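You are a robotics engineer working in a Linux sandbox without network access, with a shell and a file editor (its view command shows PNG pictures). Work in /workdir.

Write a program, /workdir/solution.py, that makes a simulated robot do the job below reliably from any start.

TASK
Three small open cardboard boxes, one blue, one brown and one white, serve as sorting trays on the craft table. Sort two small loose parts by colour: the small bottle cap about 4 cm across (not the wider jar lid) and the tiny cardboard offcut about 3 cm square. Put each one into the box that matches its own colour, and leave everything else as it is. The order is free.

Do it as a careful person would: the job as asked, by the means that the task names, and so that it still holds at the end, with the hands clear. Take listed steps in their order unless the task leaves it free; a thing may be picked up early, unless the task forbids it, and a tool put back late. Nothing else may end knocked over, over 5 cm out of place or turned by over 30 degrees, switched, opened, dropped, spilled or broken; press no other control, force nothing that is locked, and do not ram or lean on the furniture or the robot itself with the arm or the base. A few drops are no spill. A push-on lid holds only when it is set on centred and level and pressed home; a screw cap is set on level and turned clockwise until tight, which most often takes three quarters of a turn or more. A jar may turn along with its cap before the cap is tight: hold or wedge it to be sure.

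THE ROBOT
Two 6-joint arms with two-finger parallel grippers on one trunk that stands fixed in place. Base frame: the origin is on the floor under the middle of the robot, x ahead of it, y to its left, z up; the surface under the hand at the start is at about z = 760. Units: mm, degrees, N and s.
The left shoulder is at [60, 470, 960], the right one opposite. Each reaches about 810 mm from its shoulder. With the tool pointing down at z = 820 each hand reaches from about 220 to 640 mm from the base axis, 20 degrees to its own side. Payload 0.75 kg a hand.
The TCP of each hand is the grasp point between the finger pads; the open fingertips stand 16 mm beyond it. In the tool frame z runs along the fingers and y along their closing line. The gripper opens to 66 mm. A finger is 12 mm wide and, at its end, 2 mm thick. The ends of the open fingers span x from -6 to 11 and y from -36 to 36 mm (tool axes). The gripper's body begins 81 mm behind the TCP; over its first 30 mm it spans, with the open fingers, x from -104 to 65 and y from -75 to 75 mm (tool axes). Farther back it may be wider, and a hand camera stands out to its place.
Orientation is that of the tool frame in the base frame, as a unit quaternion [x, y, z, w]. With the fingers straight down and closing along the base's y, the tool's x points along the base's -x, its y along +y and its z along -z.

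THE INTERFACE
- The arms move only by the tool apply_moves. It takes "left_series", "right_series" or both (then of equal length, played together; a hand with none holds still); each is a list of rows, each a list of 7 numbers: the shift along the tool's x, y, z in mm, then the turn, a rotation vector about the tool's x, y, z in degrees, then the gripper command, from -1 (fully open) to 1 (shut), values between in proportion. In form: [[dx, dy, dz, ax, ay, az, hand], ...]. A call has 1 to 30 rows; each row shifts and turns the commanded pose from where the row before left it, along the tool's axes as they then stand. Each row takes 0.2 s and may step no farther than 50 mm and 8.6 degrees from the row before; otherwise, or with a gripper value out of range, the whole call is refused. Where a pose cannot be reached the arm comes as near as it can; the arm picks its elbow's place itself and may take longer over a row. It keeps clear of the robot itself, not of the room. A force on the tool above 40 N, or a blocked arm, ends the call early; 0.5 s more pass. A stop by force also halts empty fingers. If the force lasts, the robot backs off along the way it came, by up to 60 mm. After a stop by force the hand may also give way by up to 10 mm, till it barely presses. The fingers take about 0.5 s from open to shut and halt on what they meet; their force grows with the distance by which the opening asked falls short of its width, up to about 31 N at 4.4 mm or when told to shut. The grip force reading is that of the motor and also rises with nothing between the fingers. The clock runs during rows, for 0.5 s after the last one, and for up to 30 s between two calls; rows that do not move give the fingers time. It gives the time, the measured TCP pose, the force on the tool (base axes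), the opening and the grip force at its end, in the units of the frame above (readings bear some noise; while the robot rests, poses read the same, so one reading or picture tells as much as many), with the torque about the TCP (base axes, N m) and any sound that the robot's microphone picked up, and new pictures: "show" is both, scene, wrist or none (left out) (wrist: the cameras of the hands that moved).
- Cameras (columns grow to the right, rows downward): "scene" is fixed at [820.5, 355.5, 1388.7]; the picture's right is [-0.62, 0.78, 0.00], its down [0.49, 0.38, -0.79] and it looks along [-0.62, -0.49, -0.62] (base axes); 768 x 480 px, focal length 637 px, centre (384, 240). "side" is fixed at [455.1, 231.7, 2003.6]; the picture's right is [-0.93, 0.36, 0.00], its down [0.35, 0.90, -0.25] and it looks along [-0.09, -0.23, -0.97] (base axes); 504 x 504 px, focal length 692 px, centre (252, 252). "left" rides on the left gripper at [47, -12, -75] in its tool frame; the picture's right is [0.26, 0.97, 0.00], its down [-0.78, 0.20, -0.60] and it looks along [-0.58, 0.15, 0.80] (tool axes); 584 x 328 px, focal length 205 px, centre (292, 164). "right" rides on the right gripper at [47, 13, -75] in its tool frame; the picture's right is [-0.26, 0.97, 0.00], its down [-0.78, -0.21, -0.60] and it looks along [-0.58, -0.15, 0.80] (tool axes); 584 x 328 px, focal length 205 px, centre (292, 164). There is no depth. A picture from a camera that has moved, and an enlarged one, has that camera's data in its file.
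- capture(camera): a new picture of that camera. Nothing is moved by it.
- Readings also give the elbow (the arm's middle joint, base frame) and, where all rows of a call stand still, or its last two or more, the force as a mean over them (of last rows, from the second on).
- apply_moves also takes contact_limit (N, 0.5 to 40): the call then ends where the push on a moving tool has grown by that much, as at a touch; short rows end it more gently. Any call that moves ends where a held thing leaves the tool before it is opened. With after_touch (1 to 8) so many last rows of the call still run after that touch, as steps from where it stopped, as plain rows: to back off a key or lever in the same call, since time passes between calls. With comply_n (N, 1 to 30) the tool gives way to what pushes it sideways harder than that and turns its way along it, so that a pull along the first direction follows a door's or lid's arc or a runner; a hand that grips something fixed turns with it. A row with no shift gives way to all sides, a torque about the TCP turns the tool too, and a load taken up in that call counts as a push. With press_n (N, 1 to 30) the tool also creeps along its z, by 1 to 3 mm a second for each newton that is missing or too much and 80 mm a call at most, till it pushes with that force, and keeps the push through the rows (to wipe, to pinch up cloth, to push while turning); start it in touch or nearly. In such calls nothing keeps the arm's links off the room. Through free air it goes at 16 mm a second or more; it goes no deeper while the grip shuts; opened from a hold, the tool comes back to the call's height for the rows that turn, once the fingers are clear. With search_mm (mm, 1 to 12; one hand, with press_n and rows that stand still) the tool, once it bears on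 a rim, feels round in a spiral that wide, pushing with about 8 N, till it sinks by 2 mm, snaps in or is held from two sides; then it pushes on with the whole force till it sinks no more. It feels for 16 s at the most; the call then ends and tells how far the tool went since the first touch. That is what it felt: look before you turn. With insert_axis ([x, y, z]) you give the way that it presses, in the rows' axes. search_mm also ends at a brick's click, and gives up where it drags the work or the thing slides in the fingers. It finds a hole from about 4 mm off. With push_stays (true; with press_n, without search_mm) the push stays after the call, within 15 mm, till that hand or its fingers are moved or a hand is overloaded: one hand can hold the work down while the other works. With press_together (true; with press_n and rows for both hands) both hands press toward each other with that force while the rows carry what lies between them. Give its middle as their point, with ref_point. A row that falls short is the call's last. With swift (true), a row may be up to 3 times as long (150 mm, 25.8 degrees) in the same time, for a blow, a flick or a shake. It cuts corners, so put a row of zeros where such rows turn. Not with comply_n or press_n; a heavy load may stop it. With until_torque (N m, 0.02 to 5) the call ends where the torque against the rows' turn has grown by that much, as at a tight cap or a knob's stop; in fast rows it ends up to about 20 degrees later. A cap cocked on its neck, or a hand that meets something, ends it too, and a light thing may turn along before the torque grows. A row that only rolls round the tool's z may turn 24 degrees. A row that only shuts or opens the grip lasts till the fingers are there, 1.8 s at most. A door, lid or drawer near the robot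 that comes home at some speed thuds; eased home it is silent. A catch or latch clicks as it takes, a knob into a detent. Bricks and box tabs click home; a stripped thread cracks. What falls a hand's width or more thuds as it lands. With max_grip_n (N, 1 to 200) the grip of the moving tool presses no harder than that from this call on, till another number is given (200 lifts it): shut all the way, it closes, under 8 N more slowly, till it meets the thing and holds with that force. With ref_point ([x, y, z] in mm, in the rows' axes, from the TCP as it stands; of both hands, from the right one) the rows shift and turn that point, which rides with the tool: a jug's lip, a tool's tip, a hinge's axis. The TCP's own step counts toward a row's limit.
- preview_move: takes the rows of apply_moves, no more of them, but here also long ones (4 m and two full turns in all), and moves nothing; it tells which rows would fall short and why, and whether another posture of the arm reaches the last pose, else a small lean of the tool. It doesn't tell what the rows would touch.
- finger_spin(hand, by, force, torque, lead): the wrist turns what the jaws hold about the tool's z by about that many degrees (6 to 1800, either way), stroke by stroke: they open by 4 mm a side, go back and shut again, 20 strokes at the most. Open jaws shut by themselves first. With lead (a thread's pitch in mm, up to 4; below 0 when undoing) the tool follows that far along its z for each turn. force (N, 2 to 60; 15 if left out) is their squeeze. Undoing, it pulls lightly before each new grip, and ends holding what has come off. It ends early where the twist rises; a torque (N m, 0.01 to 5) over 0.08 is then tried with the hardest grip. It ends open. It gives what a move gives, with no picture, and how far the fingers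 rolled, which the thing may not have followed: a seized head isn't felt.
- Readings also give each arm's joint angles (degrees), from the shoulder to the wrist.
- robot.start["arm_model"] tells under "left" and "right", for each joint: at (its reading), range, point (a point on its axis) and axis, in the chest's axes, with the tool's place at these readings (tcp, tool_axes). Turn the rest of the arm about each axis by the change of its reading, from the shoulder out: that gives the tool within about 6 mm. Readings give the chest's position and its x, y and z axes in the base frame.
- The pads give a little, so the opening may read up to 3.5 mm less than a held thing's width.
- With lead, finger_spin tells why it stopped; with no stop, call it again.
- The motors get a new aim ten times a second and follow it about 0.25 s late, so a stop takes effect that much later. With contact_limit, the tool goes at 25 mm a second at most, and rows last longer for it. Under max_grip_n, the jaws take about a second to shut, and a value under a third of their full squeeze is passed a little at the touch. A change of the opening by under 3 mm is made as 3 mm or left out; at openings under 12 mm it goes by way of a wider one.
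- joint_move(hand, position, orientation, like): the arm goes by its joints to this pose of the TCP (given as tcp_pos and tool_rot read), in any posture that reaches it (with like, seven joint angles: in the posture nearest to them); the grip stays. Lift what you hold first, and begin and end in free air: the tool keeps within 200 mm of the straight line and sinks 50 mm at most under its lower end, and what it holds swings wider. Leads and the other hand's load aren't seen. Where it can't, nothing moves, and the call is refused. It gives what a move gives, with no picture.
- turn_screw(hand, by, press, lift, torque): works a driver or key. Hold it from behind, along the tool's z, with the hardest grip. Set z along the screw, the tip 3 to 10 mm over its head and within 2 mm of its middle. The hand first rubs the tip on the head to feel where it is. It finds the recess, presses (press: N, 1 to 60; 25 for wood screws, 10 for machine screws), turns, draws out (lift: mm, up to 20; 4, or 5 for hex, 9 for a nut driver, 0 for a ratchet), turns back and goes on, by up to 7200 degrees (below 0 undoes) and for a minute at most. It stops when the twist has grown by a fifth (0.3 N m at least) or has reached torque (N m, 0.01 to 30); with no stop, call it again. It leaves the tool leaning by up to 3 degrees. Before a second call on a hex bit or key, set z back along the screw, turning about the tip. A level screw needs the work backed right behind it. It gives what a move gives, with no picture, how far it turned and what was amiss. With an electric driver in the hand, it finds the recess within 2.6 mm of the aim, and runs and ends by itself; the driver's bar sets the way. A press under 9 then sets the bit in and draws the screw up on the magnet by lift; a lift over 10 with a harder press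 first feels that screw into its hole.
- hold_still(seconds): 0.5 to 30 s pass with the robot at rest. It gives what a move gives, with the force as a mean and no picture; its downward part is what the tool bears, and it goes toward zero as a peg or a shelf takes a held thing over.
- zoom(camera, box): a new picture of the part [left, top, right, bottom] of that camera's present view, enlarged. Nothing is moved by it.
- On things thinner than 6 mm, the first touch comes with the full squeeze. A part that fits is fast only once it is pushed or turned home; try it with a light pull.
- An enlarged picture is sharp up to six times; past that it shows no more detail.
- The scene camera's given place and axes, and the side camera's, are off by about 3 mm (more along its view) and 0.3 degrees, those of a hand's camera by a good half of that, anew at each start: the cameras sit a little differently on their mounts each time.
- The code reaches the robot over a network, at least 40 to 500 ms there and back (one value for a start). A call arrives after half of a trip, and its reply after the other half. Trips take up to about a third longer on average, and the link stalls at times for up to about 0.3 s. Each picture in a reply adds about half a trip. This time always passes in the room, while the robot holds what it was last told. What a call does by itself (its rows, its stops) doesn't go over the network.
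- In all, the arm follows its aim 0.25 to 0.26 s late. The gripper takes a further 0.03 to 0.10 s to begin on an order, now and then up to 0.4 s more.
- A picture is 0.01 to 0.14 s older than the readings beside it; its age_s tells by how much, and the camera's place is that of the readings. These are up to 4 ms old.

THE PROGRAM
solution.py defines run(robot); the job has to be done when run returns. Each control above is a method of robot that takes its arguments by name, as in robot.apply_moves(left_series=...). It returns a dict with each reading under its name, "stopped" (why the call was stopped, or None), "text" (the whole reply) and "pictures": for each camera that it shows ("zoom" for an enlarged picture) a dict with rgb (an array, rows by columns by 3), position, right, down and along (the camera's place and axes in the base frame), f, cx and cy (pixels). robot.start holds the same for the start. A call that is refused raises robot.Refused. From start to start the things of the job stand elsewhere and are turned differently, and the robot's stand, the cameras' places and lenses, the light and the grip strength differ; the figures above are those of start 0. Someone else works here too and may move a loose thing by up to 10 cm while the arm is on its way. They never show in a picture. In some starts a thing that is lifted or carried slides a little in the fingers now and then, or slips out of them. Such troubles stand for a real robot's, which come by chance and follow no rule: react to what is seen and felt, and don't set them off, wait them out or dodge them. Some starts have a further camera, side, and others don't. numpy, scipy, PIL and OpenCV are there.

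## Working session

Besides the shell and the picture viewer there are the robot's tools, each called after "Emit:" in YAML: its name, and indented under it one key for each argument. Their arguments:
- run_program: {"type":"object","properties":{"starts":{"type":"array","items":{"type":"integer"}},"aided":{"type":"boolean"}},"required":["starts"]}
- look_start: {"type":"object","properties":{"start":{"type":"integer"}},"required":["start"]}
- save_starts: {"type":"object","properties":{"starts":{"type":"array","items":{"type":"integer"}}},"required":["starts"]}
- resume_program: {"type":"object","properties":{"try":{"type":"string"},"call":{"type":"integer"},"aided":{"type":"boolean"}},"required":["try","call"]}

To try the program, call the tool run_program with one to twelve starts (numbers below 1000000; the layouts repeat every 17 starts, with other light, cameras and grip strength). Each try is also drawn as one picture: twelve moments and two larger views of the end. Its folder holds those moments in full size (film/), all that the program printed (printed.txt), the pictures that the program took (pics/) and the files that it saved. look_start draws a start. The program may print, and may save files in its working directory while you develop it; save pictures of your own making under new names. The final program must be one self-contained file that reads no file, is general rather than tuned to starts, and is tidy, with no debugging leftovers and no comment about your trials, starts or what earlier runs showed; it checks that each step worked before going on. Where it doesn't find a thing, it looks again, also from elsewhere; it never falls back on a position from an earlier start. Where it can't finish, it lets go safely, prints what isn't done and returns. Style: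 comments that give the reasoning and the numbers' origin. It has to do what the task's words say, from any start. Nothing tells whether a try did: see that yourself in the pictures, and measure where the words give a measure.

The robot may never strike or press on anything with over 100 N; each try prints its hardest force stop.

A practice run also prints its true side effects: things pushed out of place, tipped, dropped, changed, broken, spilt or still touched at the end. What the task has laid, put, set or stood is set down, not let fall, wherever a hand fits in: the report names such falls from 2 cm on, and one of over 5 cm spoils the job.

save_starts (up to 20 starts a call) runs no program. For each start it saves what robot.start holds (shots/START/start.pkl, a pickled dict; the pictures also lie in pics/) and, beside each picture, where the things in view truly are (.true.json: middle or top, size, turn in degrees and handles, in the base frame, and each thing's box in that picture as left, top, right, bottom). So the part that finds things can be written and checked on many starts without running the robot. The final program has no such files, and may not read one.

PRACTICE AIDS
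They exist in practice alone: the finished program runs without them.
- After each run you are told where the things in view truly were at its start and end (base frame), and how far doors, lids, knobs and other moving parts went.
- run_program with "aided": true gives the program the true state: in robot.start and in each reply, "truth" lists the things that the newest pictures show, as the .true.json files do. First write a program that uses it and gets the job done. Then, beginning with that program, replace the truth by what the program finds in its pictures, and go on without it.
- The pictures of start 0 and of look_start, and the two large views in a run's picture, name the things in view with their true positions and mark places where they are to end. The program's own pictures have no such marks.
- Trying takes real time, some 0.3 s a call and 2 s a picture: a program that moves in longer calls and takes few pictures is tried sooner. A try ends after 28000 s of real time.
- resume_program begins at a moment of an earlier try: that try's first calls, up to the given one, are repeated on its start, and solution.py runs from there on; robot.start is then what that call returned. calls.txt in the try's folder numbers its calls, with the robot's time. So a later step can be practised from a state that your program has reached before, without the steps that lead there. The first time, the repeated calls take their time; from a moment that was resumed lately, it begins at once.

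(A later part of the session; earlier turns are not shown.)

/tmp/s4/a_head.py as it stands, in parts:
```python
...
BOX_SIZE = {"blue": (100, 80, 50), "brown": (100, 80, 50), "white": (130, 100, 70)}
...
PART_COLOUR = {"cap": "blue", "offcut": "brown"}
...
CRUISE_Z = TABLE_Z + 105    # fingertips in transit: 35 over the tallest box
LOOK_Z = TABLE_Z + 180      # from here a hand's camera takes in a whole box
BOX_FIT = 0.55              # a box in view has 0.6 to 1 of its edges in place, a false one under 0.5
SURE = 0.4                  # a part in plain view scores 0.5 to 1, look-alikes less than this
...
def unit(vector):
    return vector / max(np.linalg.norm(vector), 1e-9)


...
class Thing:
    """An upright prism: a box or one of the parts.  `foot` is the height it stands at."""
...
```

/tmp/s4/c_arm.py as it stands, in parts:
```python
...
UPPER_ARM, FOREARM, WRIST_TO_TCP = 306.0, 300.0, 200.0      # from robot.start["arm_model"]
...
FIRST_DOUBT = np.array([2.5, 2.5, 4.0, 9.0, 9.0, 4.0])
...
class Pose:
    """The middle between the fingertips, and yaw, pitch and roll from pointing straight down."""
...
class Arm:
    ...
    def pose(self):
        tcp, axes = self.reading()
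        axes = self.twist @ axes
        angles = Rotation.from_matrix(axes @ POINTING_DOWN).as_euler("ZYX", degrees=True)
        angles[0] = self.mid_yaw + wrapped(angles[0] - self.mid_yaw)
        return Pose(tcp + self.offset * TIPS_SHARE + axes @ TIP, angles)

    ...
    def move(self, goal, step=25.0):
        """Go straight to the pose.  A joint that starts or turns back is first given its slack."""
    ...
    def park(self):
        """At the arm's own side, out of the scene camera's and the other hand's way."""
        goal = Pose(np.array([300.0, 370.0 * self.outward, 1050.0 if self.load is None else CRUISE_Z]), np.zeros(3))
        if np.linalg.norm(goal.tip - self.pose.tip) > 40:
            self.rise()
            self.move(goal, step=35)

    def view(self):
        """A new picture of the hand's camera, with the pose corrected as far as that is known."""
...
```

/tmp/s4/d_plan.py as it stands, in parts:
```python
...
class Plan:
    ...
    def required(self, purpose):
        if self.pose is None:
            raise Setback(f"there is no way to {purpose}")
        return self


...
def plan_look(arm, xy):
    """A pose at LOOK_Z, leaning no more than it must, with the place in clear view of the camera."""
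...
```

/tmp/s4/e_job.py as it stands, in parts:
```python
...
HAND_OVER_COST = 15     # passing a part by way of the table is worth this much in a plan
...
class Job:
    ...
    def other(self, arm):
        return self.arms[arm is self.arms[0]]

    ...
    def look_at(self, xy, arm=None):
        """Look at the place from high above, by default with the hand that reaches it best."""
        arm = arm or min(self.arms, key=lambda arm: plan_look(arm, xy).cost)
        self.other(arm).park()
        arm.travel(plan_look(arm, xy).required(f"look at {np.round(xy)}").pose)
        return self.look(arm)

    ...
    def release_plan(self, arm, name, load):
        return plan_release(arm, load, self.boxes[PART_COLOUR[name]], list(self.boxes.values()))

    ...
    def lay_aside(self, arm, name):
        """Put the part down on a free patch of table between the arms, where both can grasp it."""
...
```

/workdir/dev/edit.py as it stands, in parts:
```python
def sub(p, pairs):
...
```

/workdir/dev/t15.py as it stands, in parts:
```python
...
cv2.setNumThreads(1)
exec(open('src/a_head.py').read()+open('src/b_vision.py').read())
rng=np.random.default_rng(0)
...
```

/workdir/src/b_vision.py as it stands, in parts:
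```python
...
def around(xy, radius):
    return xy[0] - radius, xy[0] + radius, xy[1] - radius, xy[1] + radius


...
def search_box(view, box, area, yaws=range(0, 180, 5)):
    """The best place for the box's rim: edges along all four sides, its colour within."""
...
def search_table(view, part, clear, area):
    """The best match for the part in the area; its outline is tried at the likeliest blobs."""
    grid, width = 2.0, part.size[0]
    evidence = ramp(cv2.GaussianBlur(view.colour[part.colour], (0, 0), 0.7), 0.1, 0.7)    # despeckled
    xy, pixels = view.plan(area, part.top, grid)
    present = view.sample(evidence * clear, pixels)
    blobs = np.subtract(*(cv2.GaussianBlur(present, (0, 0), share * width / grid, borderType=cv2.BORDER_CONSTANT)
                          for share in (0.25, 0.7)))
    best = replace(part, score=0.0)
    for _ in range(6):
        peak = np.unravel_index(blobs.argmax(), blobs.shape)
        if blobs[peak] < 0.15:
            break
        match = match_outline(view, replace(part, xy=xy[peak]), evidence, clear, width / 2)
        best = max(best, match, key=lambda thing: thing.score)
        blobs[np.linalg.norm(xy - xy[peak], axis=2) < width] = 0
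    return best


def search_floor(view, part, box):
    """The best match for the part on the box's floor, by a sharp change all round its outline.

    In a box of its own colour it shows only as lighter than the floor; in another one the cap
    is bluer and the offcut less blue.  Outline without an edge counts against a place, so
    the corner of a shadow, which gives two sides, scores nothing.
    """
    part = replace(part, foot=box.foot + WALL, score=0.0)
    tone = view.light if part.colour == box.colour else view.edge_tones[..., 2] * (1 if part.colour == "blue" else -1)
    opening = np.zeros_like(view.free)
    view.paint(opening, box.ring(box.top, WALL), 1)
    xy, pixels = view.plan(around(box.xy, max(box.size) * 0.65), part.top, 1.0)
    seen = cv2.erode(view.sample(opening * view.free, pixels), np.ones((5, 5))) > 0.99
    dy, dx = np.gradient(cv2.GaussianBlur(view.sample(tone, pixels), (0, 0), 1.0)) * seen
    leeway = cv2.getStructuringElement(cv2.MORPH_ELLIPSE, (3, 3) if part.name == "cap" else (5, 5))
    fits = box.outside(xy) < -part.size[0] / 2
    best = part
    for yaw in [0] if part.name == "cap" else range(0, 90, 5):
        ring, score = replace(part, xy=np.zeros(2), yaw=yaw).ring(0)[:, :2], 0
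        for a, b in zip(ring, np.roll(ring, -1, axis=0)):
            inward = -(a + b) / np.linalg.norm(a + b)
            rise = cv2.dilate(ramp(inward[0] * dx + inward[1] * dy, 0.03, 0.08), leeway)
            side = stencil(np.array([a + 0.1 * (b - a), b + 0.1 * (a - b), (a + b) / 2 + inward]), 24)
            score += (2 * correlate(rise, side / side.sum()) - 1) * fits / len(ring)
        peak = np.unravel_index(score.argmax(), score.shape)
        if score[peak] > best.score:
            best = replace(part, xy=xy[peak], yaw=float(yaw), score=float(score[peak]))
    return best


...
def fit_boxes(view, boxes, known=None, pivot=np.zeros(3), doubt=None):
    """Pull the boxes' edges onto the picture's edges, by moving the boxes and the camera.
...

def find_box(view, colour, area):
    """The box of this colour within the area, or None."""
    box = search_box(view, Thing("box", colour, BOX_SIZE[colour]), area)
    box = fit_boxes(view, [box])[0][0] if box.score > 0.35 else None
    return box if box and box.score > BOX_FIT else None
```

```bash
cd /workdir && cat src/c_arm.py src/d_plan.py
```

```text
# ---------------------------------------------------------------------------- moving

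SHOULDER = {"left": np.array([60.0, 470.0, 960.0]), "right": np.array([60.0, -470.0, 960.0])}
UPPER_ARM, FOREARM, WRIST_TO_TCP = 306.0, 300.0, 200.0      # from robot.start["arm_model"]
# Nearer to the straight arm (606), the elbow's friction reads as a force that stops a move.
REACH = 580.0
# How far a joint's command has to lead it before it moves, upward and downward in angle, as
# measured in slow moves.  Only 70 % of it is taken up ahead, so as never to overshoot.
SLACK = np.array([[0.18, 0.65, 0.5, 0.35, 0.3, 0.25], [-0.18, -2.1, -0.45, -0.35, -0.3, -0.25]])
LEAD = 0.7 * SLACK
# The readings' error about and along x, y, z: its usual size ("some millimetres and 2 to 6
# degrees", plus the scene camera's), and its change from one picture's posture to the next.
FIRST_DOUBT = np.array([2.5, 2.5, 4.0, 9.0, 9.0, 4.0])
ADDED_DOUBT = np.array([0.4, 0.4, 0.4, 4.0, 4.0, 2.0])
# Half of a hand camera's error in height is its own, on its mount, as touching the table shows.
TIPS_SHARE = np.array([1.0, 1.0, 0.5])
POINTING_DOWN = np.diag([-1.0, 1.0, -1.0])


class Setback(Exception):
    """A step did not work out; the part is then looked for anew."""


@dataclass
class Pose:
    """The middle between the fingertips, and yaw, pitch and roll from pointing straight down."""
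    tip: np.ndarray
    angles: np.ndarray

    @cached_property
    def axes(self):
        return Rotation.from_euler("ZYX", self.angles, degrees=True).as_matrix() @ POINTING_DOWN

    def place(self, points):
        """Base coordinates of points that are given in the tool's axes."""
        return self.tip + (points - TIP) @ self.axes.T

    def raised_to(self, z):
        """This pose drawn back along the fingers until their tips are at height z."""
        along = self.axes[:, 2]
        return Pose(self.tip + along * (z - self.tip[2]) / along[2], self.angles)


def joints_of(tcp, axes, shoulder):
    """Waist, shoulder, elbow and the three wrist angles for a pose of the TCP."""
    x, y, z = tcp - WRIST_TO_TCP * axes[:, 2] - shoulder
    cosine = (x * x + y * y + z * z - UPPER_ARM ** 2 - FOREARM ** 2) / (2 * UPPER_ARM * FOREARM)
    elbow = np.arccos(np.clip(cosine, -1, 1))
    lift = np.arctan2(np.hypot(x, y), z) - np.arctan2(FOREARM * np.sin(elbow), UPPER_ARM + FOREARM * np.cos(elbow))
    waist = np.arctan2(y, x)
    wrist = Rotation.from_euler("ZY", [waist, lift + elbow]).inv() * Rotation.from_matrix(axes)
    return np.degrees([waist, lift, elbow, *wrist.as_euler("ZYZ")])


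def tcp_of(joints, shoulder):
    """The inverse of joints_of."""
    upper = Rotation.from_euler("ZY", joints[:2], degrees=True)
    fore = upper * Rotation.from_euler("Y", joints[2], degrees=True)
    axes = (fore * Rotation.from_euler("ZYZ", joints[3:], degrees=True)).as_matrix()
    return shoulder + upper.apply(UP * UPPER_ARM) + fore.apply(UP * FOREARM) + WRIST_TO_TCP * axes[:, 2], axes


class Arm:
    """One arm, moved by true poses: it allows for the readings' error and the joints' slack."""

    def __init__(self, robot, side):
        self.robot, self.side, self.shoulder = robot, side, SHOULDER[side]
        self.outward = np.sign(self.shoulder[1])
        self.reply = robot.start
        self.command = self.reading()       # rows add up on the command, not on the reading
        self.heading = np.zeros(6)          # the way in which each joint has no slack left
        self.mid_yaw = -55.0 * self.outward     # the hand's yaw in the middle of the wrist's range
        self.grip = -1.0
        self.twist, self.offset = np.eye(3), np.zeros(3)    # from the read TCP to the true one
        self.doubt = np.diag(FIRST_DOUBT ** 2)              # covariance of that turn and shift
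        self.registered = False
        self.load = None                    # corners of the held part, in the tool's axes
        self.failed = []                    # the hand's angles at its setbacks

    def read(self, name):
        return np.array(self.reply[f"{self.side}_{name}"], float)

    def reading(self):
        return self.read("tcp_pos"), Rotation.from_quat(self.read("tool_rot")).as_matrix()

    @property
    def pose(self):
        tcp, axes = self.reading()
        axes = self.twist @ axes
        angles = Rotation.from_matrix(axes @ POINTING_DOWN).as_euler("ZYX", degrees=True)
        angles[0] = self.mid_yaw + wrapped(angles[0] - self.mid_yaw)
        return Pose(tcp + self.offset * TIPS_SHARE + axes @ TIP, angles)

    def correct(self, rotation, shift, doubt):
        """Take over what a picture told about its camera's place."""
        self.twist, self.offset = rotation @ self.twist, self.offset + shift
        self.doubt, self.registered = doubt + np.diag(ADDED_DOUBT ** 2), True

    def as_read(self, pose):
        return pose.place(np.zeros(3)) - self.offset * TIPS_SHARE, self.twist.T @ pose.axes

    def stretch(self, pose):
        """Distance from the shoulder to the wrist; the pose may hold many tips at once."""
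        tcp, axes = self.as_read(pose)
        return np.linalg.norm(tcp - WRIST_TO_TCP * axes[:, 2] - self.shoulder, axis=-1)

    def can_turn_to(self, pose):
        """Whether the wrist stays 10 degrees off its stops at 175, and off being straight."""
        twist, bend, roll = joints_of(*self.as_read(pose), self.shoulder)[3:]
        return abs(twist) < 90 and bend > 10 and abs(roll) < 165

    def joints(self):
        return joints_of(*self.reading(), self.shoulder)

    def lead(self):
        return wrapped(joints_of(*self.command, self.shoulder) - self.joints())

    def send(self, commands, rest=1, **options):
        """Run through commanded poses, in rows well within the limits of 50 mm and 8.6 degrees."""
        rows, last, self.heading = [], self.command, np.zeros(6)
        for tcp, axes in commands:
            shift, spin = tcp - last[0], turn_vector(last[1].T @ axes)
            count = int(max(np.linalg.norm(shift) / 45, np.linalg.norm(spin) / 8.4)) + 1
            rows += [[*(last[1] @ turn(spin * i / count)).T @ shift / count, *spin / count, self.grip]
                     for i in range(count)]
            last = tcp, axes
        rows = np.array(rows + [[0] * 6 + [self.grip]] * rest, float).tolist()
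        for first in range(0, len(rows), 30):
            self.reply = self.robot.apply_moves(**{f"{self.side}_series": rows[first:first + 30]}, **options)
            if self.reply["stopped"]:
                self.command = self.reading()       # a stop puts the command there
                raise Setback(self.reply["stopped"])
        self.command = last

    def move(self, goal, step=25.0):
        """Go straight to the pose.  A joint that starts or turns back is first given its slack."""
        start, joints = self.pose, self.joints()
        # Summed rows drift by millimetres, but the command can't be beyond the joints' slack.
        lead = np.clip(self.lead(), SLACK[1], SLACK[0])
        self.command = tcp_of(joints + lead, self.shoulder)
        shift, spin = goal.tip - start.tip, goal.angles - start.angles
        count = int(max(np.linalg.norm(shift) / step, np.abs(spin).max() / 7)) + 1
        commands, aim, heading = [], joints, self.heading
        for share in np.arange(1, count + 1) / count:
            waypoint = Pose(start.tip + share * shift, start.angles + share * spin)
            change = wrapped(joints_of(*self.as_read(waypoint), self.shoulder) - aim)
            way = np.where(np.abs(change) * count > 0.1, np.sign(change), heading)
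            lead = np.where((way > 0) & (heading <= 0), np.maximum(lead, LEAD[0]), lead)
            lead = np.where((way < 0) & (heading >= 0), np.minimum(lead, LEAD[1]), lead)
            if not commands:
                commands.append(tcp_of(aim + lead, self.shoulder))
            aim, heading = aim + change, way
            commands.append(tcp_of(aim + lead, self.shoulder))
        self.send(commands)
        # A joint that ran faster than about a degree a row coasts on into its slack.
        self.heading = heading * (np.abs(change) < 1.2) * (heading * wrapped(self.joints() - joints) > 0.1)

    def miss(self, goal):
        """How far the tips are off the line along the goal's fingers."""
        return np.linalg.norm(goal.raised_to(self.pose.tip[2]).tip - self.pose.tip)

    def is_over(self, goal):
        """Whether the goal is near enough to the fingers' line to go on down to it."""
        return self.miss(goal) < 12 and np.abs(self.pose.angles - goal.angles).max() < 9

    def settle(self, goal, tolerance=1.5, step=25.0):
        """Move, and correct till the readings agree; the height matters less than the line."""
        for _ in range(4):
            self.move(goal, step)
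            if self.miss(goal) < tolerance and abs(self.pose.tip[2] - goal.tip[2]) < 3 * tolerance:
                return
        if np.linalg.norm(self.pose.tip - goal.tip) > 12:
            raise Setback(f"the {self.side} hand does not get to {np.round(goal.tip)}")

    def rise(self):
        """Back out along the fingers, the way they came in, to above all the boxes."""
        if self.pose.tip[2] < CRUISE_Z - 12:
            self.settle(self.pose.raised_to(CRUISE_Z), tolerance=4, step=8)

    def travel(self, goal):
        self.rise()
        self.settle(goal, tolerance=3)

    def lower(self, goal, beyond=0.0):
        """Creep along the fingers to the goal or a little beyond; tell whether they were stopped.

        Friction drowns a light touch in the force reading, but the tips then stall while
        their command goes on; each millimetre of that presses with 1.5 to 3 N.  Steering is
        kept to a fifth of a step, as more turns the shoulder back, which looks like a stall.
        """
        stalled = 0.0
        for _ in range(40):
            pose = self.pose
            left = pose.tip[2] - goal.tip[2]
            step = min(np.clip(0.4 * left, 2.5, 6), left + beyond)
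            if step < 0.8:
                break
            aim = pose.raised_to(pose.tip[2] - step).tip
            aside = goal.raised_to(aim[2]).tip - aim
            self.move(Pose(aim + aside * 0.2 * step / max(np.linalg.norm(aside), 0.2 * step), pose.angles), step=1.5)
            short = self.pose.tip[2] - aim[2]
            stalled = stalled + short if short > 0.4 * step else 0.0
            if stalled > (3.5 if left < 6 else 7):
                self.send([(self.command[0] + UP * stalled, self.command[1])])      # ease off
                return True
        return False

    def open_to(self, width):
        self.grip, self.load = float(np.clip(1 - 2 * width / FULL_OPENING, -1, 1)), None
        self.send([], rest=3)

    def shut(self):
        self.grip = 1.0
        self.send([], rest=7, max_grip_n=GRIP_FORCE)

    def is_holding(self):
        """Shut fingers stay apart by at least the cap's height and at most the offcut's diagonal."""
        return self.grip == 1 and 12 < self.read("width") < 43

    def park(self):
        """At the arm's own side, out of the scene camera's and the other hand's way."""
        goal = Pose(np.array([300.0, 370.0 * self.outward, 1050.0 if self.load is None else CRUISE_Z]), np.zeros(3))
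        if np.linalg.norm(goal.tip - self.pose.tip) > 40:
            self.rise()
            self.move(goal, step=35)

    def view(self):
        """A new picture of the hand's camera, with the pose corrected as far as that is known."""
        picture = self.robot.capture(camera=self.side)["pictures"][self.side]
        tcp, axes = self.reading()
        sections = [finger_section(height, self.read("width")) for height in (0, 50, 62, 74)]
        hiding = [finger for pair in zip(sections, sections[1:]) for finger in np.concatenate(pair, axis=1)]
        if self.load is not None:
            hiding.append(self.load + 0.2 * (self.load - self.load.mean(axis=0)))
        return View(picture, [tcp + points @ axes.T for points in hiding]).moved(self.twist, self.offset, tcp)


# ---------------------------------------------------------------------------- planning

ROOM = 7.0          # the gap that a plan seeks: twice what the hand may miss its aim by
WORST_COST = 60     # beyond this the hand would be a centimetre into something


def hand_points(opening):
    """Points on the hull around both fingers, and under the body and the camera (tool axes)."""
    points = []
    for height in range(0, 76, 5):
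        corners = finger_section(height, opening).reshape(-1, 3)
        low, high = corners.min(axis=0), corners.max(axis=0)
        points += product(np.linspace(low[0], high[0], 3), (low[1], high[1]), [low[2]])
        points += product((low[0], high[0]), np.linspace(low[1], high[1], 7)[1:-1], [low[2]])
    points += product((-28, 0, 28), np.linspace(-75, 75, 7), [-81])     # the fingers' rail
    points += product((37, 50, 65), (-25, 0, 25), [-63])                # the camera
    points += product((-104, -75, -50), (-30, 0, 30), [-81])            # the housing opposite
    return np.array(points)


def clearance(hand, tips, obstacles, within):
    """For each of the tips' places, the least gap between hand and obstacles, up to ROOM.

    `hand` is points relative to the tips.  They are to stay inside the walls of `within`.
    """
    gaps, middle = np.full(len(tips), ROOM), tips.mean(axis=0)
    margin = ROOM + np.linalg.norm(tips - middle, axis=1).max()
    for thing in obstacles:
        def gap(points):
            level = -thing.outside(points) - WALL if thing is within else thing.outside(points)
            return np.maximum(level, points[..., 2] - thing.top)

        near = hand[(gap(middle + hand) < margin) & (middle[2] + hand[:, 2] < thing.top + ROOM)]
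        gaps = np.minimum(gaps, gap(tips[:, None] + near).min(axis=1, initial=ROOM))
    return gaps


def box_around(part, things):
    return next((thing for thing in things if thing.name == "box" and thing.outside(part.xy) < 0), None)


@dataclass
class Plan:
    pose: Pose
    opening: float
    cost: float

    def required(self, purpose):
        if self.pose is None:
            raise Setback(f"there is no way to {purpose}")
        return self


def best_plan(arm, options, obstacles, within, load=np.zeros((0, 3))):
    """The cheapest of the options: (cost, opening, angles, tips, the tips' own costs).

    Each millimetre of ROOM that is lacking costs a point.  A nearly straight arm costs too, as
    do turning the hand (which keeps a plan from flipping between equals) and an attitude in
    which this arm has had a setback.  The plan has no pose if no option will do.
    """
    best, hands, present = Plan(None, 0, WORST_COST), {}, arm.pose.angles
    for cost, opening, angles, tips, tip_costs in sorted(options, key=lambda option: option[0]):
        if cost >= best.cost:
            break
        cost += min(0.15 * np.abs(angles - present).max(), 1)
        cost += sum(3 for failed in arm.failed if np.abs(angles - failed).max() < 15)
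        poses = Pose(tips, angles)
        back = poses.axes[:, 2] * (CRUISE_Z - tips[0, 2]) / poses.axes[2, 2]
        stretch = np.maximum(arm.stretch(poses), arm.stretch(Pose(tips + back, angles)))
        costs = cost + tip_costs + 0.1 * np.maximum(stretch - (REACH - 20), 0)
        hopeful = (stretch < REACH) & (costs < best.cost)
        if not hopeful.any() or not arm.can_turn_to(Pose(tips.mean(axis=0), angles)):
            continue
        if opening not in hands:
            hands[opening] = np.vstack([hand_points(opening), load])
        gaps = clearance(Pose(np.zeros(3), angles).place(hands[opening]), tips[hopeful], obstacles, within)
        costs = costs[hopeful] + ROOM - gaps + 3 * np.maximum(1 - gaps, 0)
        if costs.min() < best.cost:
            best = Plan(Pose(tips[hopeful][costs.argmin()], angles), opening, costs.min())
    return best


def square_yaws(arm, yaw):
    """The four yaws that are square to this one, as the arm counts them."""
    return arm.mid_yaw + wrapped(yaw - arm.mid_yaw + np.arange(0, 360, 90))


def plan_grasp(arm, part, obstacles):
    """Where to pinch the part.  The hand may lean, but both tips stay level with each other.

    They go 5 mm up on the cap, and to the surface for the offcut, which is only 4 mm thick.
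    The fingers' ends stand out beyond their pads on the camera's side.  Leaning onto that
    corner, at a negative pitch, they squeeze the offcut out from about 15 degrees on.
    """
    if part.name == "cap":
        yaws, pitches, shifts = [(yaw, 0) for yaw in range(-90, 91, 10)], range(-40, 41, 4), np.zeros(1)
    else:
        yaws = list(product(square_yaws(arm, part.yaw), (0, -12, 12)))     # the pinch squares it up
        pitches, shifts = range(-8, 33, 4), np.arange(-6, 7, 2)
    options = []
    for (yaw, skew), pitch, spare in product(yaws, pitches, (24, 18, 12, 8)):
        height = 5 if part.name == "cap" else 0.1 * abs(pitch)      # leaning tips touch with a corner
        tips = part.point(part.foot + height) + np.outer(shifts, turn(UP * yaw)[:, 0])
        cost = 0.15 * abs(pitch) + 0.01 * abs(yaw) + 0.4 * abs(skew) + 0.25 * (24 - spare)
        opening = part.size[0] + spare + 0.5 * abs(skew)
        options.append((cost, opening, np.array([yaw + skew, pitch, 0.0]), tips, 0.3 * abs(shifts)))
    return best_plan(arm, options, obstacles, box_around(part, obstacles))


def plan_release(arm, load, box, obstacles):
    """Where to let go on the box's floor: the opened hand and its load have to fit the walls."""
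    width = np.ptp(load[:, 1])
    shifts = np.array(list(product(range(-27, 28, 3), repeat=2)))
    shifts = shifts[np.linalg.norm(shifts, axis=1) < 28]
    tips_and_load = np.vstack([finger_section(0, width).reshape(-1, 3), load])
    options = []
    for angles in product(square_yaws(arm, box.yaw), range(-40, 41, 4), range(-28, 29, 4)):
        angles = np.array(angles, float)
        hang = Pose(np.zeros(3), angles).place(tips_and_load)[:, 2].min()
        tips = np.column_stack([box.xy + shifts, np.full(len(shifts), box.foot + WALL - hang)])
        cost = 0.1 * np.hypot(angles[1], 1.3 * angles[2]) + 0.005 * abs(angles[0])
        options.append((cost, width + RELEASE_SPARE, angles, tips, 0.04 * np.linalg.norm(shifts, axis=1)))
    return best_plan(arm, options, obstacles, box, load)


def plan_look(arm, xy):
    """A pose at LOOK_Z, leaning no more than it must, with the place in clear view of the camera."""
    outward = xy - arm.shoulder[:2]
    outward /= np.linalg.norm(outward)
    for lean in range(0, 50, 4):
        angles = np.array([0.0, -lean * outward[0], lean * outward[1]])
        pose = Pose(np.array([xy[0] - 15, xy[1], TABLE_Z + 30]), angles).raised_to(LOOK_Z)
        if arm.stretch(pose) < REACH - 15:
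            return Plan(pose, FULL_OPENING, lean + 0.001 * arm.stretch(pose))
    return Plan(None, 0, np.inf)


def load_of(part, pose, width):
    """The part's corners in the axes of a hand that shuts on it: the fingers centre it."""
    load = TIP + (part.corners() - pose.tip) @ pose.axes
    load[:, 1] = (load[:, 1] - load[:, 1].mean()) * width / np.ptp(load[:, 1])
    return load
```

```bash
cd /workdir && cat src/e_job.py
```

```text
# ---------------------------------------------------------------------------- the job

HAND_OVER_COST = 15     # passing a part by way of the table is worth this much in a plan
MOST_SETBACKS = 8       # for each part


class Job:
    def __init__(self, robot):
        self.robot = robot
        self.arms = [Arm(robot, side) for side in SHOULDER]
        self.boxes = {}         # by colour, where they were last seen
        self.parts = {name: Thing(name, colour, PART_SIZE[name]) for name, colour in PART_COLOUR.items()}
        self.sorted = set()     # names of the parts that have been seen in their boxes
        self.setbacks = dict.fromkeys(self.parts, 0)
        self.mistaken = []      # places where the scene camera saw a part and a hand's saw none
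        self.bare = None        # where the scene camera saw bare table in the last survey
        self.current = None     # name of the part that is being worked on

    def obstacles(self, name):
        others = [part for part in self.parts.values() if part.name != name and part.score > SURE]
        return [*self.boxes.values(), *others]

    def other(self, arm):
        return self.arms[arm is self.arms[0]]

    def holder(self):
        return next((arm for arm in self.arms if arm.load is not None), None)

    # ------------------------------------------------------------------------ finding

    def scene(self):
        return View(self.robot.capture(camera="scene")["pictures"]["scene"])

    def survey(self):
        """With both hands out of the way, map the boxes; gives the likeliest place of each part."""
        for arm in self.arms:
            arm.park()
        view = self.scene()
        self.bare = view.bare
        for colour in BOX_SIZE:
            box, old = find_box(view, colour, WORK_AREA), self.boxes.get(colour)
            if box and not (old and old.agrees_with(box)):      # else the hands' refined place stays
                self.boxes[colour] = box
        guesses = {name: self.find(view, name, WORK_AREA) for name in self.parts}
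        return {name: guess for name, guess in guesses.items() if guess.score > 0.1
                and all(np.linalg.norm(guess.xy - xy) > 10 for xy in self.mistaken)}

    def watch_boxes(self):
        """Check with the scene camera that nobody has moved a box; a moved one is forgotten.

        An arm in the way can only hide table, while a box that is moved by 3 cm bares about a
        quarter of its outline.
        """
        view = self.scene()
        for box in self.boxes.values():
            outline = np.zeros_like(view.free)
            view.paint(outline, box.corners(inset=3), 1)
            if np.sum(outline * (view.bare - self.bare)) > 0.1 * outline.sum() > 100:
                del self.boxes[box.colour]
                raise Setback(f"the {box.colour} box has been moved")

    def look(self, arm):
        """Take a hand picture and correct the arm's pose and the map from the boxes in it.

        Gives the picture and the colours of the boxes that it shows, be they known or new.
        """
        view, pivot = arm.view(), arm.reading()[0] + arm.offset
        radius, turns = (25, np.arange(-6, 7, 2)) if arm.registered else (45, np.arange(-12, 13, 3))
        found = [search_box(view, box, around(box.xy, radius), box.yaw + turns) for box in self.boxes.values()]
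        found = [box for box in found if box.score > 0.2]
        while found:
            fitted, rotation, shift, doubt = fit_boxes(view, found, self.boxes, pivot, arm.doubt)
            scores = [box.score for box in fitted]
            if min(scores) > BOX_FIT:
                arm.correct(rotation, shift, doubt)
                self.boxes.update({box.colour: box for box in fitted})
                view = view.moved(rotation, shift, pivot)
                break
            del found[np.argmin(scores)]
        for colour in BOX_SIZE.keys() - self.boxes.keys():
            if box := find_box(view, colour, around(pivot, 200)):
                self.boxes[colour] = box
                found.append(box)
        return view, {box.colour for box in found}

    def find(self, view, name, area, boxes=()):
        """The best match for the part: on the table within the area, or in one of the boxes."""
        part = replace(self.parts[name], foot=TABLE_Z)
        matches = [search_table(view, part, view.clear_of(self.boxes.values()), area)]
        matches += [search_floor(view, part, box) for box in boxes]
        return max(matches, key=lambda match: match.score)

    def look_at(self, xy, arm=None):
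        """Look at the place from high above, by default with the hand that reaches it best."""
        arm = arm or min(self.arms, key=lambda arm: plan_look(arm, xy).cost)
        self.other(arm).park()
        arm.travel(plan_look(arm, xy).required(f"look at {np.round(xy)}").pose)
        return self.look(arm)

    def look_for(self, name, xy):
        """The part, if it is to be seen within 15 cm of the place or in a box near by."""
        view, seen = self.look_at(xy)
        match = self.find(view, name, around(xy, 150), [self.boxes[colour] for colour in seen])
        return match if match.score > SURE else None

    def spots(self, last=None):
        """Places to look at, likely ones first: where the thing last was, then behind and in the
        boxes, which the scene camera cannot see, then the rest of the table."""
        eye = np.array(self.robot.start["pictures"]["scene"]["position"][:2])
        spots = [box.xy + 80 * unit(box.xy - eye) for box in self.boxes.values()]
        spots += [box.xy for box in self.boxes.values()]
        if last is not None:
            spots = sorted([last, *spots], key=lambda xy: np.linalg.norm(xy - last))
        spots += [np.array([x, y], float) for y in (-80, -240, 80, 240) for x in (300, 400, 500, 600)]
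        return [xy for xy in spots if self.in_reach(xy)]

    def in_reach(self, xy):
        return any(plan_look(arm, xy).pose for arm in self.arms)

    def locate_box(self, colour):
        """Make sure that the box is on the map: each look adds the boxes that it shows."""
        for xy in self.spots():
            if colour in self.boxes:
                return
            self.look_at(xy)
        if colour not in self.boxes:
            self.setbacks[self.current] += 3        # a third search of the whole table is futile
            raise Setback(f"the {colour} box is nowhere to be seen")

    def locate_part(self, name, guess):
        """Search till two pictures from different standpoints agree on where the part is.

        A look-alike above the table, such as a drawer's front, seems to lie elsewhere from each
        standpoint; this keeps the hands from going down there.
        """
        last = self.parts[name].xy
        spots = self.spots(last)
        if guess and self.in_reach(guess.xy):
            spots.insert(0 if last is None else 2, guess.xy)
        for xy in spots:
            part = self.look_for(name, xy)
            if part and not part.is_near(guess):
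                second = self.look_for(name, xy + 60 * unit(part.xy - xy))
                part = second if part.is_near(second) else None
            if part:
                if guess and not part.is_near(guess):
                    self.mistaken.append(guess.xy)
                self.parts[name] = part
                return
        self.setbacks[name] += 3
        raise Setback(f"the {name} is nowhere to be seen")

    def sight(self, arm, name):
        """Find the part anew in the hand's picture; someone may have moved it by 10 cm."""
        view, old = self.look(arm)[0], self.parts[name]
        box = box_around(old, self.boxes.values())
        part = self.find(view, name, around(old.xy, 130), [box] if box else [])
        if part.score < SURE:
            raise Setback(f"the {name} is not where it was seen")
        self.parts[name] = part
        return part

    def is_home(self, name):
        part = self.parts[name]
        return part.foot > TABLE_Z and self.boxes[part.colour].outside(part.xy) < 0

    # ------------------------------------------------------------------------ handling

    def grasp_plan(self, arm, name):
        return plan_grasp(arm, self.parts[name], self.obstacles(name))

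    def release_plan(self, arm, name, load):
        return plan_release(arm, load, self.boxes[PART_COLOUR[name]], list(self.boxes.values()))

    def choose_arm(self, name):
        """The arm that does best at both ends, or else can pass the part on to the other."""
        part = self.parts[name]
        upright = load_of(part, Pose(part.point(part.foot + 2), np.array([part.yaw, 0, 0])), part.size[0])
        release = {arm: self.release_plan(arm, name, upright).cost for arm in self.arms}
        return min(self.arms, key=lambda arm: self.grasp_plan(arm, name).cost
                   + min(release[arm], release[self.other(arm)] + HAND_OVER_COST))

    def pick(self, name):
        """Come down on the part in stages, with a look at each; pinch and lift it.  Gives the arm."""
        arm = self.choose_arm(name)
        self.other(arm).park()
        if not arm.registered:
            nearest = min(self.boxes.values(), key=lambda box: plan_look(arm, box.xy).cost)
            self.look_at(nearest.xy, arm)
        plan = self.grasp_plan(arm, name).required(f"grasp the {name}")
        for _ in range(4):
            arm.travel(plan.pose.raised_to(CRUISE_Z))
            part = self.sight(arm, name)
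            plan = self.grasp_plan(arm, name).required(f"grasp the {name}")
            if arm.is_over(plan.pose):
                break
        else:
            raise Setback(f"the hand does not line up with the {name}")
        arm.open_to(plan.opening)
        goal = plan.pose
        for height in (65, 25):
            arm.settle(goal.raised_to(part.foot + height), step=12)
            self.watch_boxes()
            again = self.sight(arm, name)
            if np.linalg.norm(again.xy - part.xy) > 8:
                raise Setback(f"the {name} has been moved")
            goal, part = Pose(goal.tip + [*(again.xy - part.xy), 0], goal.angles), again
        touched = arm.lower(goal, beyond=0 if name == "cap" else 12)
        height = arm.pose.tip[2] - goal.tip[2]
        if height > 10:
            raise Setback(f"the fingers met something beside the {name}")
        if touched and name == "offcut":
            part = replace(part, foot=part.foot + height)
        arm.shut()
        if not arm.is_holding():
            arm.open_to(plan.opening)
            raise Setback(f"the fingers missed the {name}")
        arm.load = load_of(part, arm.pose, arm.read("width"))
        arm.rise()
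        self.check_grip(arm, name)
        return arm

    def check_grip(self, arm, name):
        if not arm.is_holding():
            raise Setback(f"the {name} has slipped out")

    def set_down(self, arm, name, goal):
        """Lower the part until it stands, let go of it and back out."""
        touched = arm.lower(goal, beyond=10)
        self.check_grip(arm, name)
        if not touched or arm.pose.tip[2] > goal.tip[2] + 15:
            raise Setback(f"the {name} did not come down where it should")
        load, opening = arm.load, arm.read("width") + RELEASE_SPARE
        self.parts[name] = replace(self.parts[name], xy=arm.pose.place(load).mean(axis=0)[:2], score=0.0)
        arm.open_to(opening)
        if arm.read("width") < opening - 3.5:       # they would lift the box along
            arm.shut()
            arm.load = load
            raise Setback("the fingers are wedged between the walls")
        arm.rise()
        arm.open_to(FULL_OPENING)

    def lay_aside(self, arm, name):
        """Put the part down on a free patch of table between the arms, where both can grasp it."""
        def plans(xy):
            part = replace(self.parts[name], xy=np.array(xy, float), yaw=0.0, foot=TABLE_Z)
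            return [plan_grasp(each, part, self.obstacles(name)) for each in (arm, self.other(arm))]

        options = map(plans, product((340, 380, 420), range(-120, 121, 40)))
        goal = min(options, key=lambda pair: pair[0].cost + pair[1].cost)[0].required(f"lay the {name} aside").pose
        arm.travel(goal.raised_to(CRUISE_Z))
        hang = goal.tip[2] - goal.place(arm.load)[:, 2].min()
        self.set_down(arm, name, goal.raised_to(TABLE_Z + max(hang, 0)))

    def deliver(self, arm, name):
        """Line up over the box, once high and once just above its rim; set the part in and check."""
        colour, low = PART_COLOUR[name], False
        plan = self.release_plan(arm, name, arm.load)
        for _ in range(8):
            if plan.cost > HAND_OVER_COST and plan.cost > HAND_OVER_COST + self.release_plan(self.other(arm), name, arm.load).cost:
                return self.lay_aside(arm, name)
            goal = plan.required(f"reach into the {colour} box").pose
            if low:
                arm.settle(goal.raised_to(goal.tip[2] + BOX_SIZE[colour][2] + 10), step=8)
            else:
                arm.travel(goal.raised_to(CRUISE_Z))
            self.check_grip(arm, name)
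            self.watch_boxes()
            if colour not in self.look(arm)[1]:
                del self.boxes[colour]
                raise Setback(f"the {colour} box is not under the hand")
            plan = self.release_plan(arm, name, arm.load)
            lined_up = plan.pose is not None and arm.is_over(plan.pose)
            if lined_up and low:
                break
            low = lined_up
        else:
            raise Setback(f"the hand does not line up with the {colour} box")
        arm.settle(plan.pose.raised_to(arm.pose.tip[2] - 4), tolerance=2)
        self.set_down(arm, name, plan.pose)
        view, seen = self.look(arm)
        found = search_floor(view, self.parts[name], self.boxes[colour])
        if colour in seen and found.score > SURE:
            self.parts[name] = found
            self.sorted.add(name)

    # ------------------------------------------------------------------------ the course of it

    def step(self):
        """Work on the part in hand, or else on one that is still to do; tell whether there was one."""
        guesses, arm = self.survey(), self.holder()
        if arm:
            if self.setbacks[self.current] < MOST_SETBACKS:
                self.locate_box(PART_COLOUR[self.current])
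                self.deliver(arm, self.current)
            else:
                self.lay_aside(arm, self.current)
            return True
        for name, guess in guesses.items():
            if guess.score > SURE and name in self.sorted:      # is it on the table after all?
                self.sorted.remove(name)
            elif guess.score > SURE:
                self.parts[name] = guess
        pending = [name for name in self.parts
                   if name not in self.sorted and self.setbacks[name] < MOST_SETBACKS]
        if not pending:
            return False
        name = self.current = min(pending, key=lambda name: self.setbacks[name] // 3)
        self.locate_part(name, guesses.get(name))
        self.locate_box(PART_COLOUR[name])
        if self.is_home(name):
            self.sorted.add(name)
        else:
            self.deliver(self.pick(name), name)
        return True

    def recover(self):
        """After a setback: get the hands clear, and note it if the part is no longer held."""
        if self.current:
            self.setbacks[self.current] += 1
        for arm in self.arms:
            if arm.pose.tip[2] < CRUISE_Z + 12:
                arm.failed.append(arm.pose.angles)
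            arm.rise()
            if arm.load is not None and not arm.is_holding():
                self.parts[self.current] = replace(self.parts[self.current], xy=arm.pose.tip[:2], score=0.0)
                arm.load = None
            if arm.load is None and arm.grip > -1:
                arm.open_to(FULL_OPENING)

    def finish(self):
        for arm in self.arms:
            if arm.load is not None:
                arm.lower(arm.pose.raised_to(TABLE_Z))
                arm.open_to(arm.read("width") + RELEASE_SPARE)
            arm.park()


def run(robot):
    job = Job(robot)

    def attempt(action):
        try:
            return action()
        except (Setback, robot.Refused) as setback:
            print(f"Setback: {setback}")
            return None

    for _ in range(4 * MOST_SETBACKS):
        worked = attempt(job.step)
        if worked is None:
            attempt(job.recover)
        elif not worked:
            break
    attempt(job.finish)
    for name, colour in PART_COLOUR.items():
        print(f"The {name} is in the {colour} box." if name in job.sorted
              else f"Not done: the {name} has not been seen in the {colour} box.")
```

```bash
cd /workdir && cat dev/edit.py build.sh dev/trailer.py && cat dev/t20.py && ls runs | tail -40 && cat /tmp/runs | head -30
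```

```text
def sub(p, pairs):
    s=open(p).read()
    for a,b in pairs:
        if isinstance(a,tuple):
            i=s.index(a[0]); j=s.index(a[1],i); s=s[:i]+b+s[j:]
        else:
            assert s.count(a)==1,(p,a,s.count(a)); s=s.replace(a,b)
    open(p,'w').write(s)
#!/bin/bash
cd /workdir; cat src/[a-e]_*.py > solution.py; [ "$1" = dev ] && cat dev/trailer.py >> solution.py; python3 -c "import solution" && wc -l solution.py


# ======== DEV ONLY
import pickle as _pk, time as _time, traceback as _tb
np.set_printoptions(precision=1, suppress=True, linewidth=200)
_LOG = []
_OUT = []
_print = print
def print(*a, **k):
    _OUT.append(' '.join(str(x) for x in a))
    if _OUT[-1][:4] in ('Setb', 'The ', 'Not '): _print(_OUT[-1])

def _f(t):
    if isinstance(t, Thing): return f"{t.name[:3]}/{t.colour[:2]} {t.xy} {t.yaw:.1f} s{t.score:.2f}"
    if isinstance(t, Pose): return f"{t.tip}{t.angles}"
    if isinstance(t, Plan): return f"plan {_f(t.pose)} o{t.opening:.0f} c{t.cost:.1f}"
    if isinstance(t, Arm): return t.side
    if isinstance(t, View): return 'view'
    return str(t)[:100]
class _Proxy:
    def __init__(s, r): s._r = r; s.start = r.start; s.Refused = r.Refused; s.n = 0; _LOG.append(('start', {}, r.start))
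    def __getattr__(s, n):
        f = getattr(s._r, n)
        def g(**k):
            r = f(**k); s.n += 1; _LOG.append((n, k, r))
            if r.get('stopped'): print('   STOP', s.n, r['stopped'])
            for kk in r:
                if 'sound' in kk or 'heard' in kk: print('   SOUND', kk, str(r[kk]))
            return r
        return g
def _wrap(cls, name, after):
    f = getattr(cls, name) if cls else globals()[name]
    def g(*a, **k):
        t0 = _time.time(); r = f(*a, **k); after(r, _time.time() - t0, *a); return r
    if cls: setattr(cls, name, g)
    else: globals()[name] = g
def _mv(r, dt, s, goal, *a):
    print(f"  mv#{s.robot.n} {s.side[0]} {_f(goal)} err {s.pose.tip-goal.tip}{s.pose.angles-goal.angles} lead {s.lead()} F {s.read('wrist_force')} w{s.read('width')}")
_wrap(Arm, 'move', _mv)
_wrap(Arm, 'lower', lambda r, dt, s, g: print('LOWER', r, _f(s.pose), 'goal', _f(g)))
_wrap(Arm, 'shut', lambda r, dt, s: print('SHUT', s.read('width'), s.read('finger_force'), _f(s.pose)))
_wrap(Arm, 'open_to', lambda r, dt, s, g: print('OPEN', round(g, 1), s.read('width')))
def _lk(r, dt, s, arm, *a):
    r, seen = r
    _LOG.append(('view', dict(n=arm.robot.n, side=arm.side, position=r.position, axes=r.axes, boxes={k: vars(b) for k, b in s.boxes.items()}, free=r.free > 0, load=arm.load, pose=vars(arm.pose)), None))
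    print(f"LOOK#{arm.robot.n} {turn_vector(arm.twist)} {arm.offset} sd{np.sqrt(np.diag(arm.doubt))[:3]}", [_f(s.boxes[c]) for c in seen], f'{dt:.1f}s')
_wrap(Job, 'look', _lk)
_wrap(Job, 'survey', lambda r, dt, s, *a: print('SURVEY', [_f(t) for t in [*s.boxes.values(), *r.values()]], f'{dt:.1f}s'))
_wrap(Job, 'watch_boxes', lambda r, dt, s: print('WATCH', f'{dt:.1f}s'))
for _n in ('search_table', 'search_floor', 'plan_grasp', 'plan_release'):
    _wrap(None, _n, lambda r, dt, *a, _n=_n: print(_n, _f(a[0]), _f(r), f'{dt:.1f}s'))
_run = run
def run(robot):
    try:
        _run(_Proxy(robot))
    finally:
        _pk.dump(_LOG, open('log.pkl', 'wb')); open('dev.txt', 'w').write('\n'.join(_OUT) + '\n')
"""search and fit scores of true and false boxes, scene and hand cameras"""
import sys,pickle,glob; sys.path.insert(0,'dev')
from util import *
cv2.setNumThreads(1)
exec(''.join(open(f).read() for f in sorted(glob.glob('src/[a-e]_*.py'))))
np.set_printoptions(precision=2,suppress=True,linewidth=200)
def test(v,T,area,tag):
    out=[]
    for c in BOX_SIZE:
        if c not in T: continue
        t=Thing('box',c,BOX_SIZE[c],np.array(T[c]['centre'][:2],float),T[c]['yaw'])
        for hide in (0,1):
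            w=copy(v)
            if hide: w.free=v.free.copy(); w.paint(w.free,t.corners(-12),0)
            b=search_box(w,t,area)
            if b.score<0.2: continue
            f=fit_boxes(w,[b])[0][0]
            out.append((tag,c,bool(np.linalg.norm(f.xy-t.xy)<20 and abs(f.turned_from(t))<6),b.score,f.score,hide,np.linalg.norm(f.xy-t.xy)))
    return out
def one(src):
    if isinstance(src,int):
        return test(View(load(src)['pictures']['scene']),{n.split()[0]:o for n,o in truth(src).items() if n.endswith('cardboard box')},WORK_AREA,('scene',src))
    T={};out=[];ns=0
    for n,k,r in pickle.load(open(src+'/log.pkl','rb')):
        if n=='view':
            if k['pose']['tip'][2]>850:
                v=View(pic); v.free=k['free'].astype(np.float32); v.classify(); v.position=k['position']; v.axes=k['axes']
                out+=test(v,T,around(k['pose']['tip'],200),('hand',src[5:],k['n']))
            continue
        for t in r.get('truth') or []:
            if t['name'].endswith('cardboard box'): T[t['name'].split()[0]]=t
        if 'left_tcp_pos' in r: rep=r
        if n=='capture':
            pic=r['pictures'][k['camera']]
            if k['camera']=='scene' and all(abs(rep[s+'_tcp_pos'][1])>330 for s in SHOULDER) and ns<3: ns+=1; out+=test(View(pic),T,WORK_AREA,('scene',src[5:],ns))
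    return out
from multiprocessing import Pool
R=sum(Pool(2).map(one,list(range(34))+sorted(glob.glob('runs/012_*'))+['runs/011_start13','runs/011_start12'],1),[])
pickle.dump(R,open('/tmp/t20.pkl','wb'))
for cam in('scene','hand'):
    G=np.array([r[3:5] for r in R if r[0][0]==cam and r[2]]); print(cam,len(G),'true',np.percentile(G,[0,3,10,50],axis=0).T, np.percentile(G.sum(1),[0,3,10,50]))
    print(' low true',[(r[0][1:],r[1],round(r[3],2),round(r[4],2)) for r in R if r[0][0]==cam and r[2] and r[4]<0.58 and r[3]>0.35])
    print(' false',[(r[0][1:],r[1],round(r[3],2),round(float(r[4]),2),r[5],round(r[6])) for r in R if r[0][0]==cam and not r[2] and r[3]+r[4]>0.8])
003_start20
004_start19
007_start2
007_start9
008_start0
008_start1
008_start14
008_start3
008_start4
008_start8
009_start0
009_start1
009_start14
009_start3
009_start4
010_start16
010_start4
011_start1
011_start12
011_start13
011_start3
011_start5
012_start11
012_start15
012_start2
012_start5
012_start6
012_start8
runs/009_start0 runs/009_start14 runs/009_start4 runs/011_start1 runs/011_start12 runs/011_start13 runs/011_start3 runs/011_start5 runs/012_start11 runs/012_start15 runs/012_start2 runs/012_start5 runs/012_start6 runs/012_start8
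```

```bash
cd /workdir && python3 - <<'E'
import sys; sys.path.insert(0,'dev')
from edit import sub
sub('src/b_vision.py',[(('def find_box(view','    return box if box and box.score > BOX_FIT else None'),'@@'),('@@    return box if box and box.score > BOX_FIT else None','''def find_box(view, colour, area):
    """The box of this colour within the area, or None.

    The scores of the search and of the fit add up to 1.35 or more for a box in plain view,
    and to less than 1.2 for look-alikes, such as a drawer or the gap between two shadows.
    """
    found = search_box(view, Thing("box", colour, BOX_SIZE[colour]), area)
    if found.score < 0.3:
        return None
    box = fit_boxes(view, [found])[0][0]
    return box if box.score > max(BOX_FIT, 1.2 - found.score) else None''')])
sub('src/a_head.py',[('BOX_FIT = 0.55              # a box in view has 0.6 to 1 of its edges in place, a false one under 0.5','BOX_FIT = 0.55              # a box that is well fitted has 0.6 to 1 of its edges in place')])
sub('src/c_arm.py',[('''        self.doubt = np.diag(FIRST_DOUBT ** 2)              # covariance of that turn and shift
        self.registered = False
''','''        self.doubt = np.diag(FIRST_DOUBT ** 2)              # covariance of that turn and shift
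        self.registered = False             # whether a picture of a box has borne them out
'''),
('''    def as_read(self, pose):''','''    def distrust(self):
        """After a setback: prefer other attitudes, and find out anew where the hand truly is."""
        self.failed.append(self.pose.angles)
        self.doubt, self.registered = np.diag(FIRST_DOUBT ** 2), False

    def as_read(self, pose):''')])
sub('src/e_job.py',[('''        self.other(arm).park()
        if not arm.registered:
            nearest = min(self.boxes.values(), key=lambda box: plan_look(arm, box.xy).cost)
            self.look_at(nearest.xy, arm)
        plan = self.grasp_plan''','''        self.prepare(arm)
        plan = self.grasp_plan'''),
('''    def pick(self, name):''','''    def prepare(self, arm):
        """Before a hand goes low, the other one makes way and a picture of a box registers it."""
        self.other(arm).park()
        if not arm.registered:
            nearest = min(self.boxes.values(), key=lambda box: plan_look(arm, box.xy).cost)
            self.look_at(nearest.xy, arm)

    def pick(self, name):'''),
('''        colour, low = PART_COLOUR[name], False
''','''        colour, low = PART_COLOUR[name], False
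        self.prepare(arm)
'''),
('''                arm.failed.append(arm.pose.angles)
''','''                arm.distrust()
''')])
E
./build.sh dev; awk 'length>110{print FILENAME": "FNR": "length}' src/*.py
```

```text
1257 solution.py
src/b_vision.py: 163: 113
src/b_vision.py: 184: 118
src/c_arm.py: 49: 115
src/c_arm.py: 205: 117
src/c_arm.py: 227: 116
src/e_job.py: 69: 111
src/e_job.py: 254: 115
src/e_job.py: 265: 131
```

```bash
cd /workdir && python3 - <<'E'
import sys; sys.path.insert(0,'dev')
from edit import sub
sub('src/b_vision.py',[('''    blobs = np.subtract(*(cv2.GaussianBlur(present, (0, 0), share * width / grid, borderType=cv2.BORDER_CONSTANT)
                          for share in (0.25, 0.7)))
''','''    middle, surroundings = (cv2.GaussianBlur(present, (0, 0), sigma / grid, borderType=cv2.BORDER_CONSTANT)
                            for sigma in (0.25 * width, 0.7 * width))
    blobs = middle - surroundings
'''),
('''    tone = view.light if part.colour == box.colour else view.edge_tones[..., 2] * (1 if part.colour == "blue" else -1)
''','''    blueness = view.edge_tones[..., 2]
    tone = view.light if part.colour == box.colour else blueness if part.colour == "blue" else -blueness
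''')])
sub('src/c_arm.py',[('''    lift = np.arctan2(np.hypot(x, y), z) - np.arctan2(FOREARM * np.sin(elbow), UPPER_ARM + FOREARM * np.cos(elbow))
''','''    fold = np.arctan2(FOREARM * np.sin(elbow), UPPER_ARM + FOREARM * np.cos(elbow))
    lift = np.arctan2(np.hypot(x, y), z) - fold
'''),
('''            self.move(Pose(aim + aside * 0.2 * step / max(np.linalg.norm(aside), 0.2 * step), pose.angles), step=1.5)
''','''            self.move(Pose(aim + unit(aside) * min(np.linalg.norm(aside), 0.2 * step), pose.angles), step=1.5)
'''),
('''        goal = Pose(np.array([300.0, 370.0 * self.outward, 1050.0 if self.load is None else CRUISE_Z]), np.zeros(3))
''','''        height = 1050.0 if self.load is None else CRUISE_Z      # a load might slip: it is kept low
        goal = Pose(np.array([300.0, 370.0 * self.outward, height]), np.zeros(3))
''')])
sub('src/e_job.py',[('''        found = [search_box(view, box, around(box.xy, radius), box.yaw + turns) for box in self.boxes.values()]
''','''        found = [search_box(view, box, around(box.xy, radius), box.yaw + turns)
                 for box in self.boxes.values()]
'''),
('''        goal = min(options, key=lambda pair: pair[0].cost + pair[1].cost)[0].required(f"lay the {name} aside").pose
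''','''        plan, _ = min(options, key=lambda pair: pair[0].cost + pair[1].cost)
        goal = plan.required(f"lay the {name} aside").pose
'''),
('''            if plan.cost > HAND_OVER_COST and plan.cost > HAND_OVER_COST + self.release_plan(self.other(arm), name, arm.load).cost:
                return self.lay_aside(arm, name)
''','''            excess = plan.cost - HAND_OVER_COST
            if excess > 0 and excess > self.release_plan(self.other(arm), name, arm.load).cost:
                return self.lay_aside(arm, name)
''')])
E
./build.sh dev; awk 'length>110{print FILENAME": "FNR": "length}' src/*.py
```

```text
1264 solution.py
```

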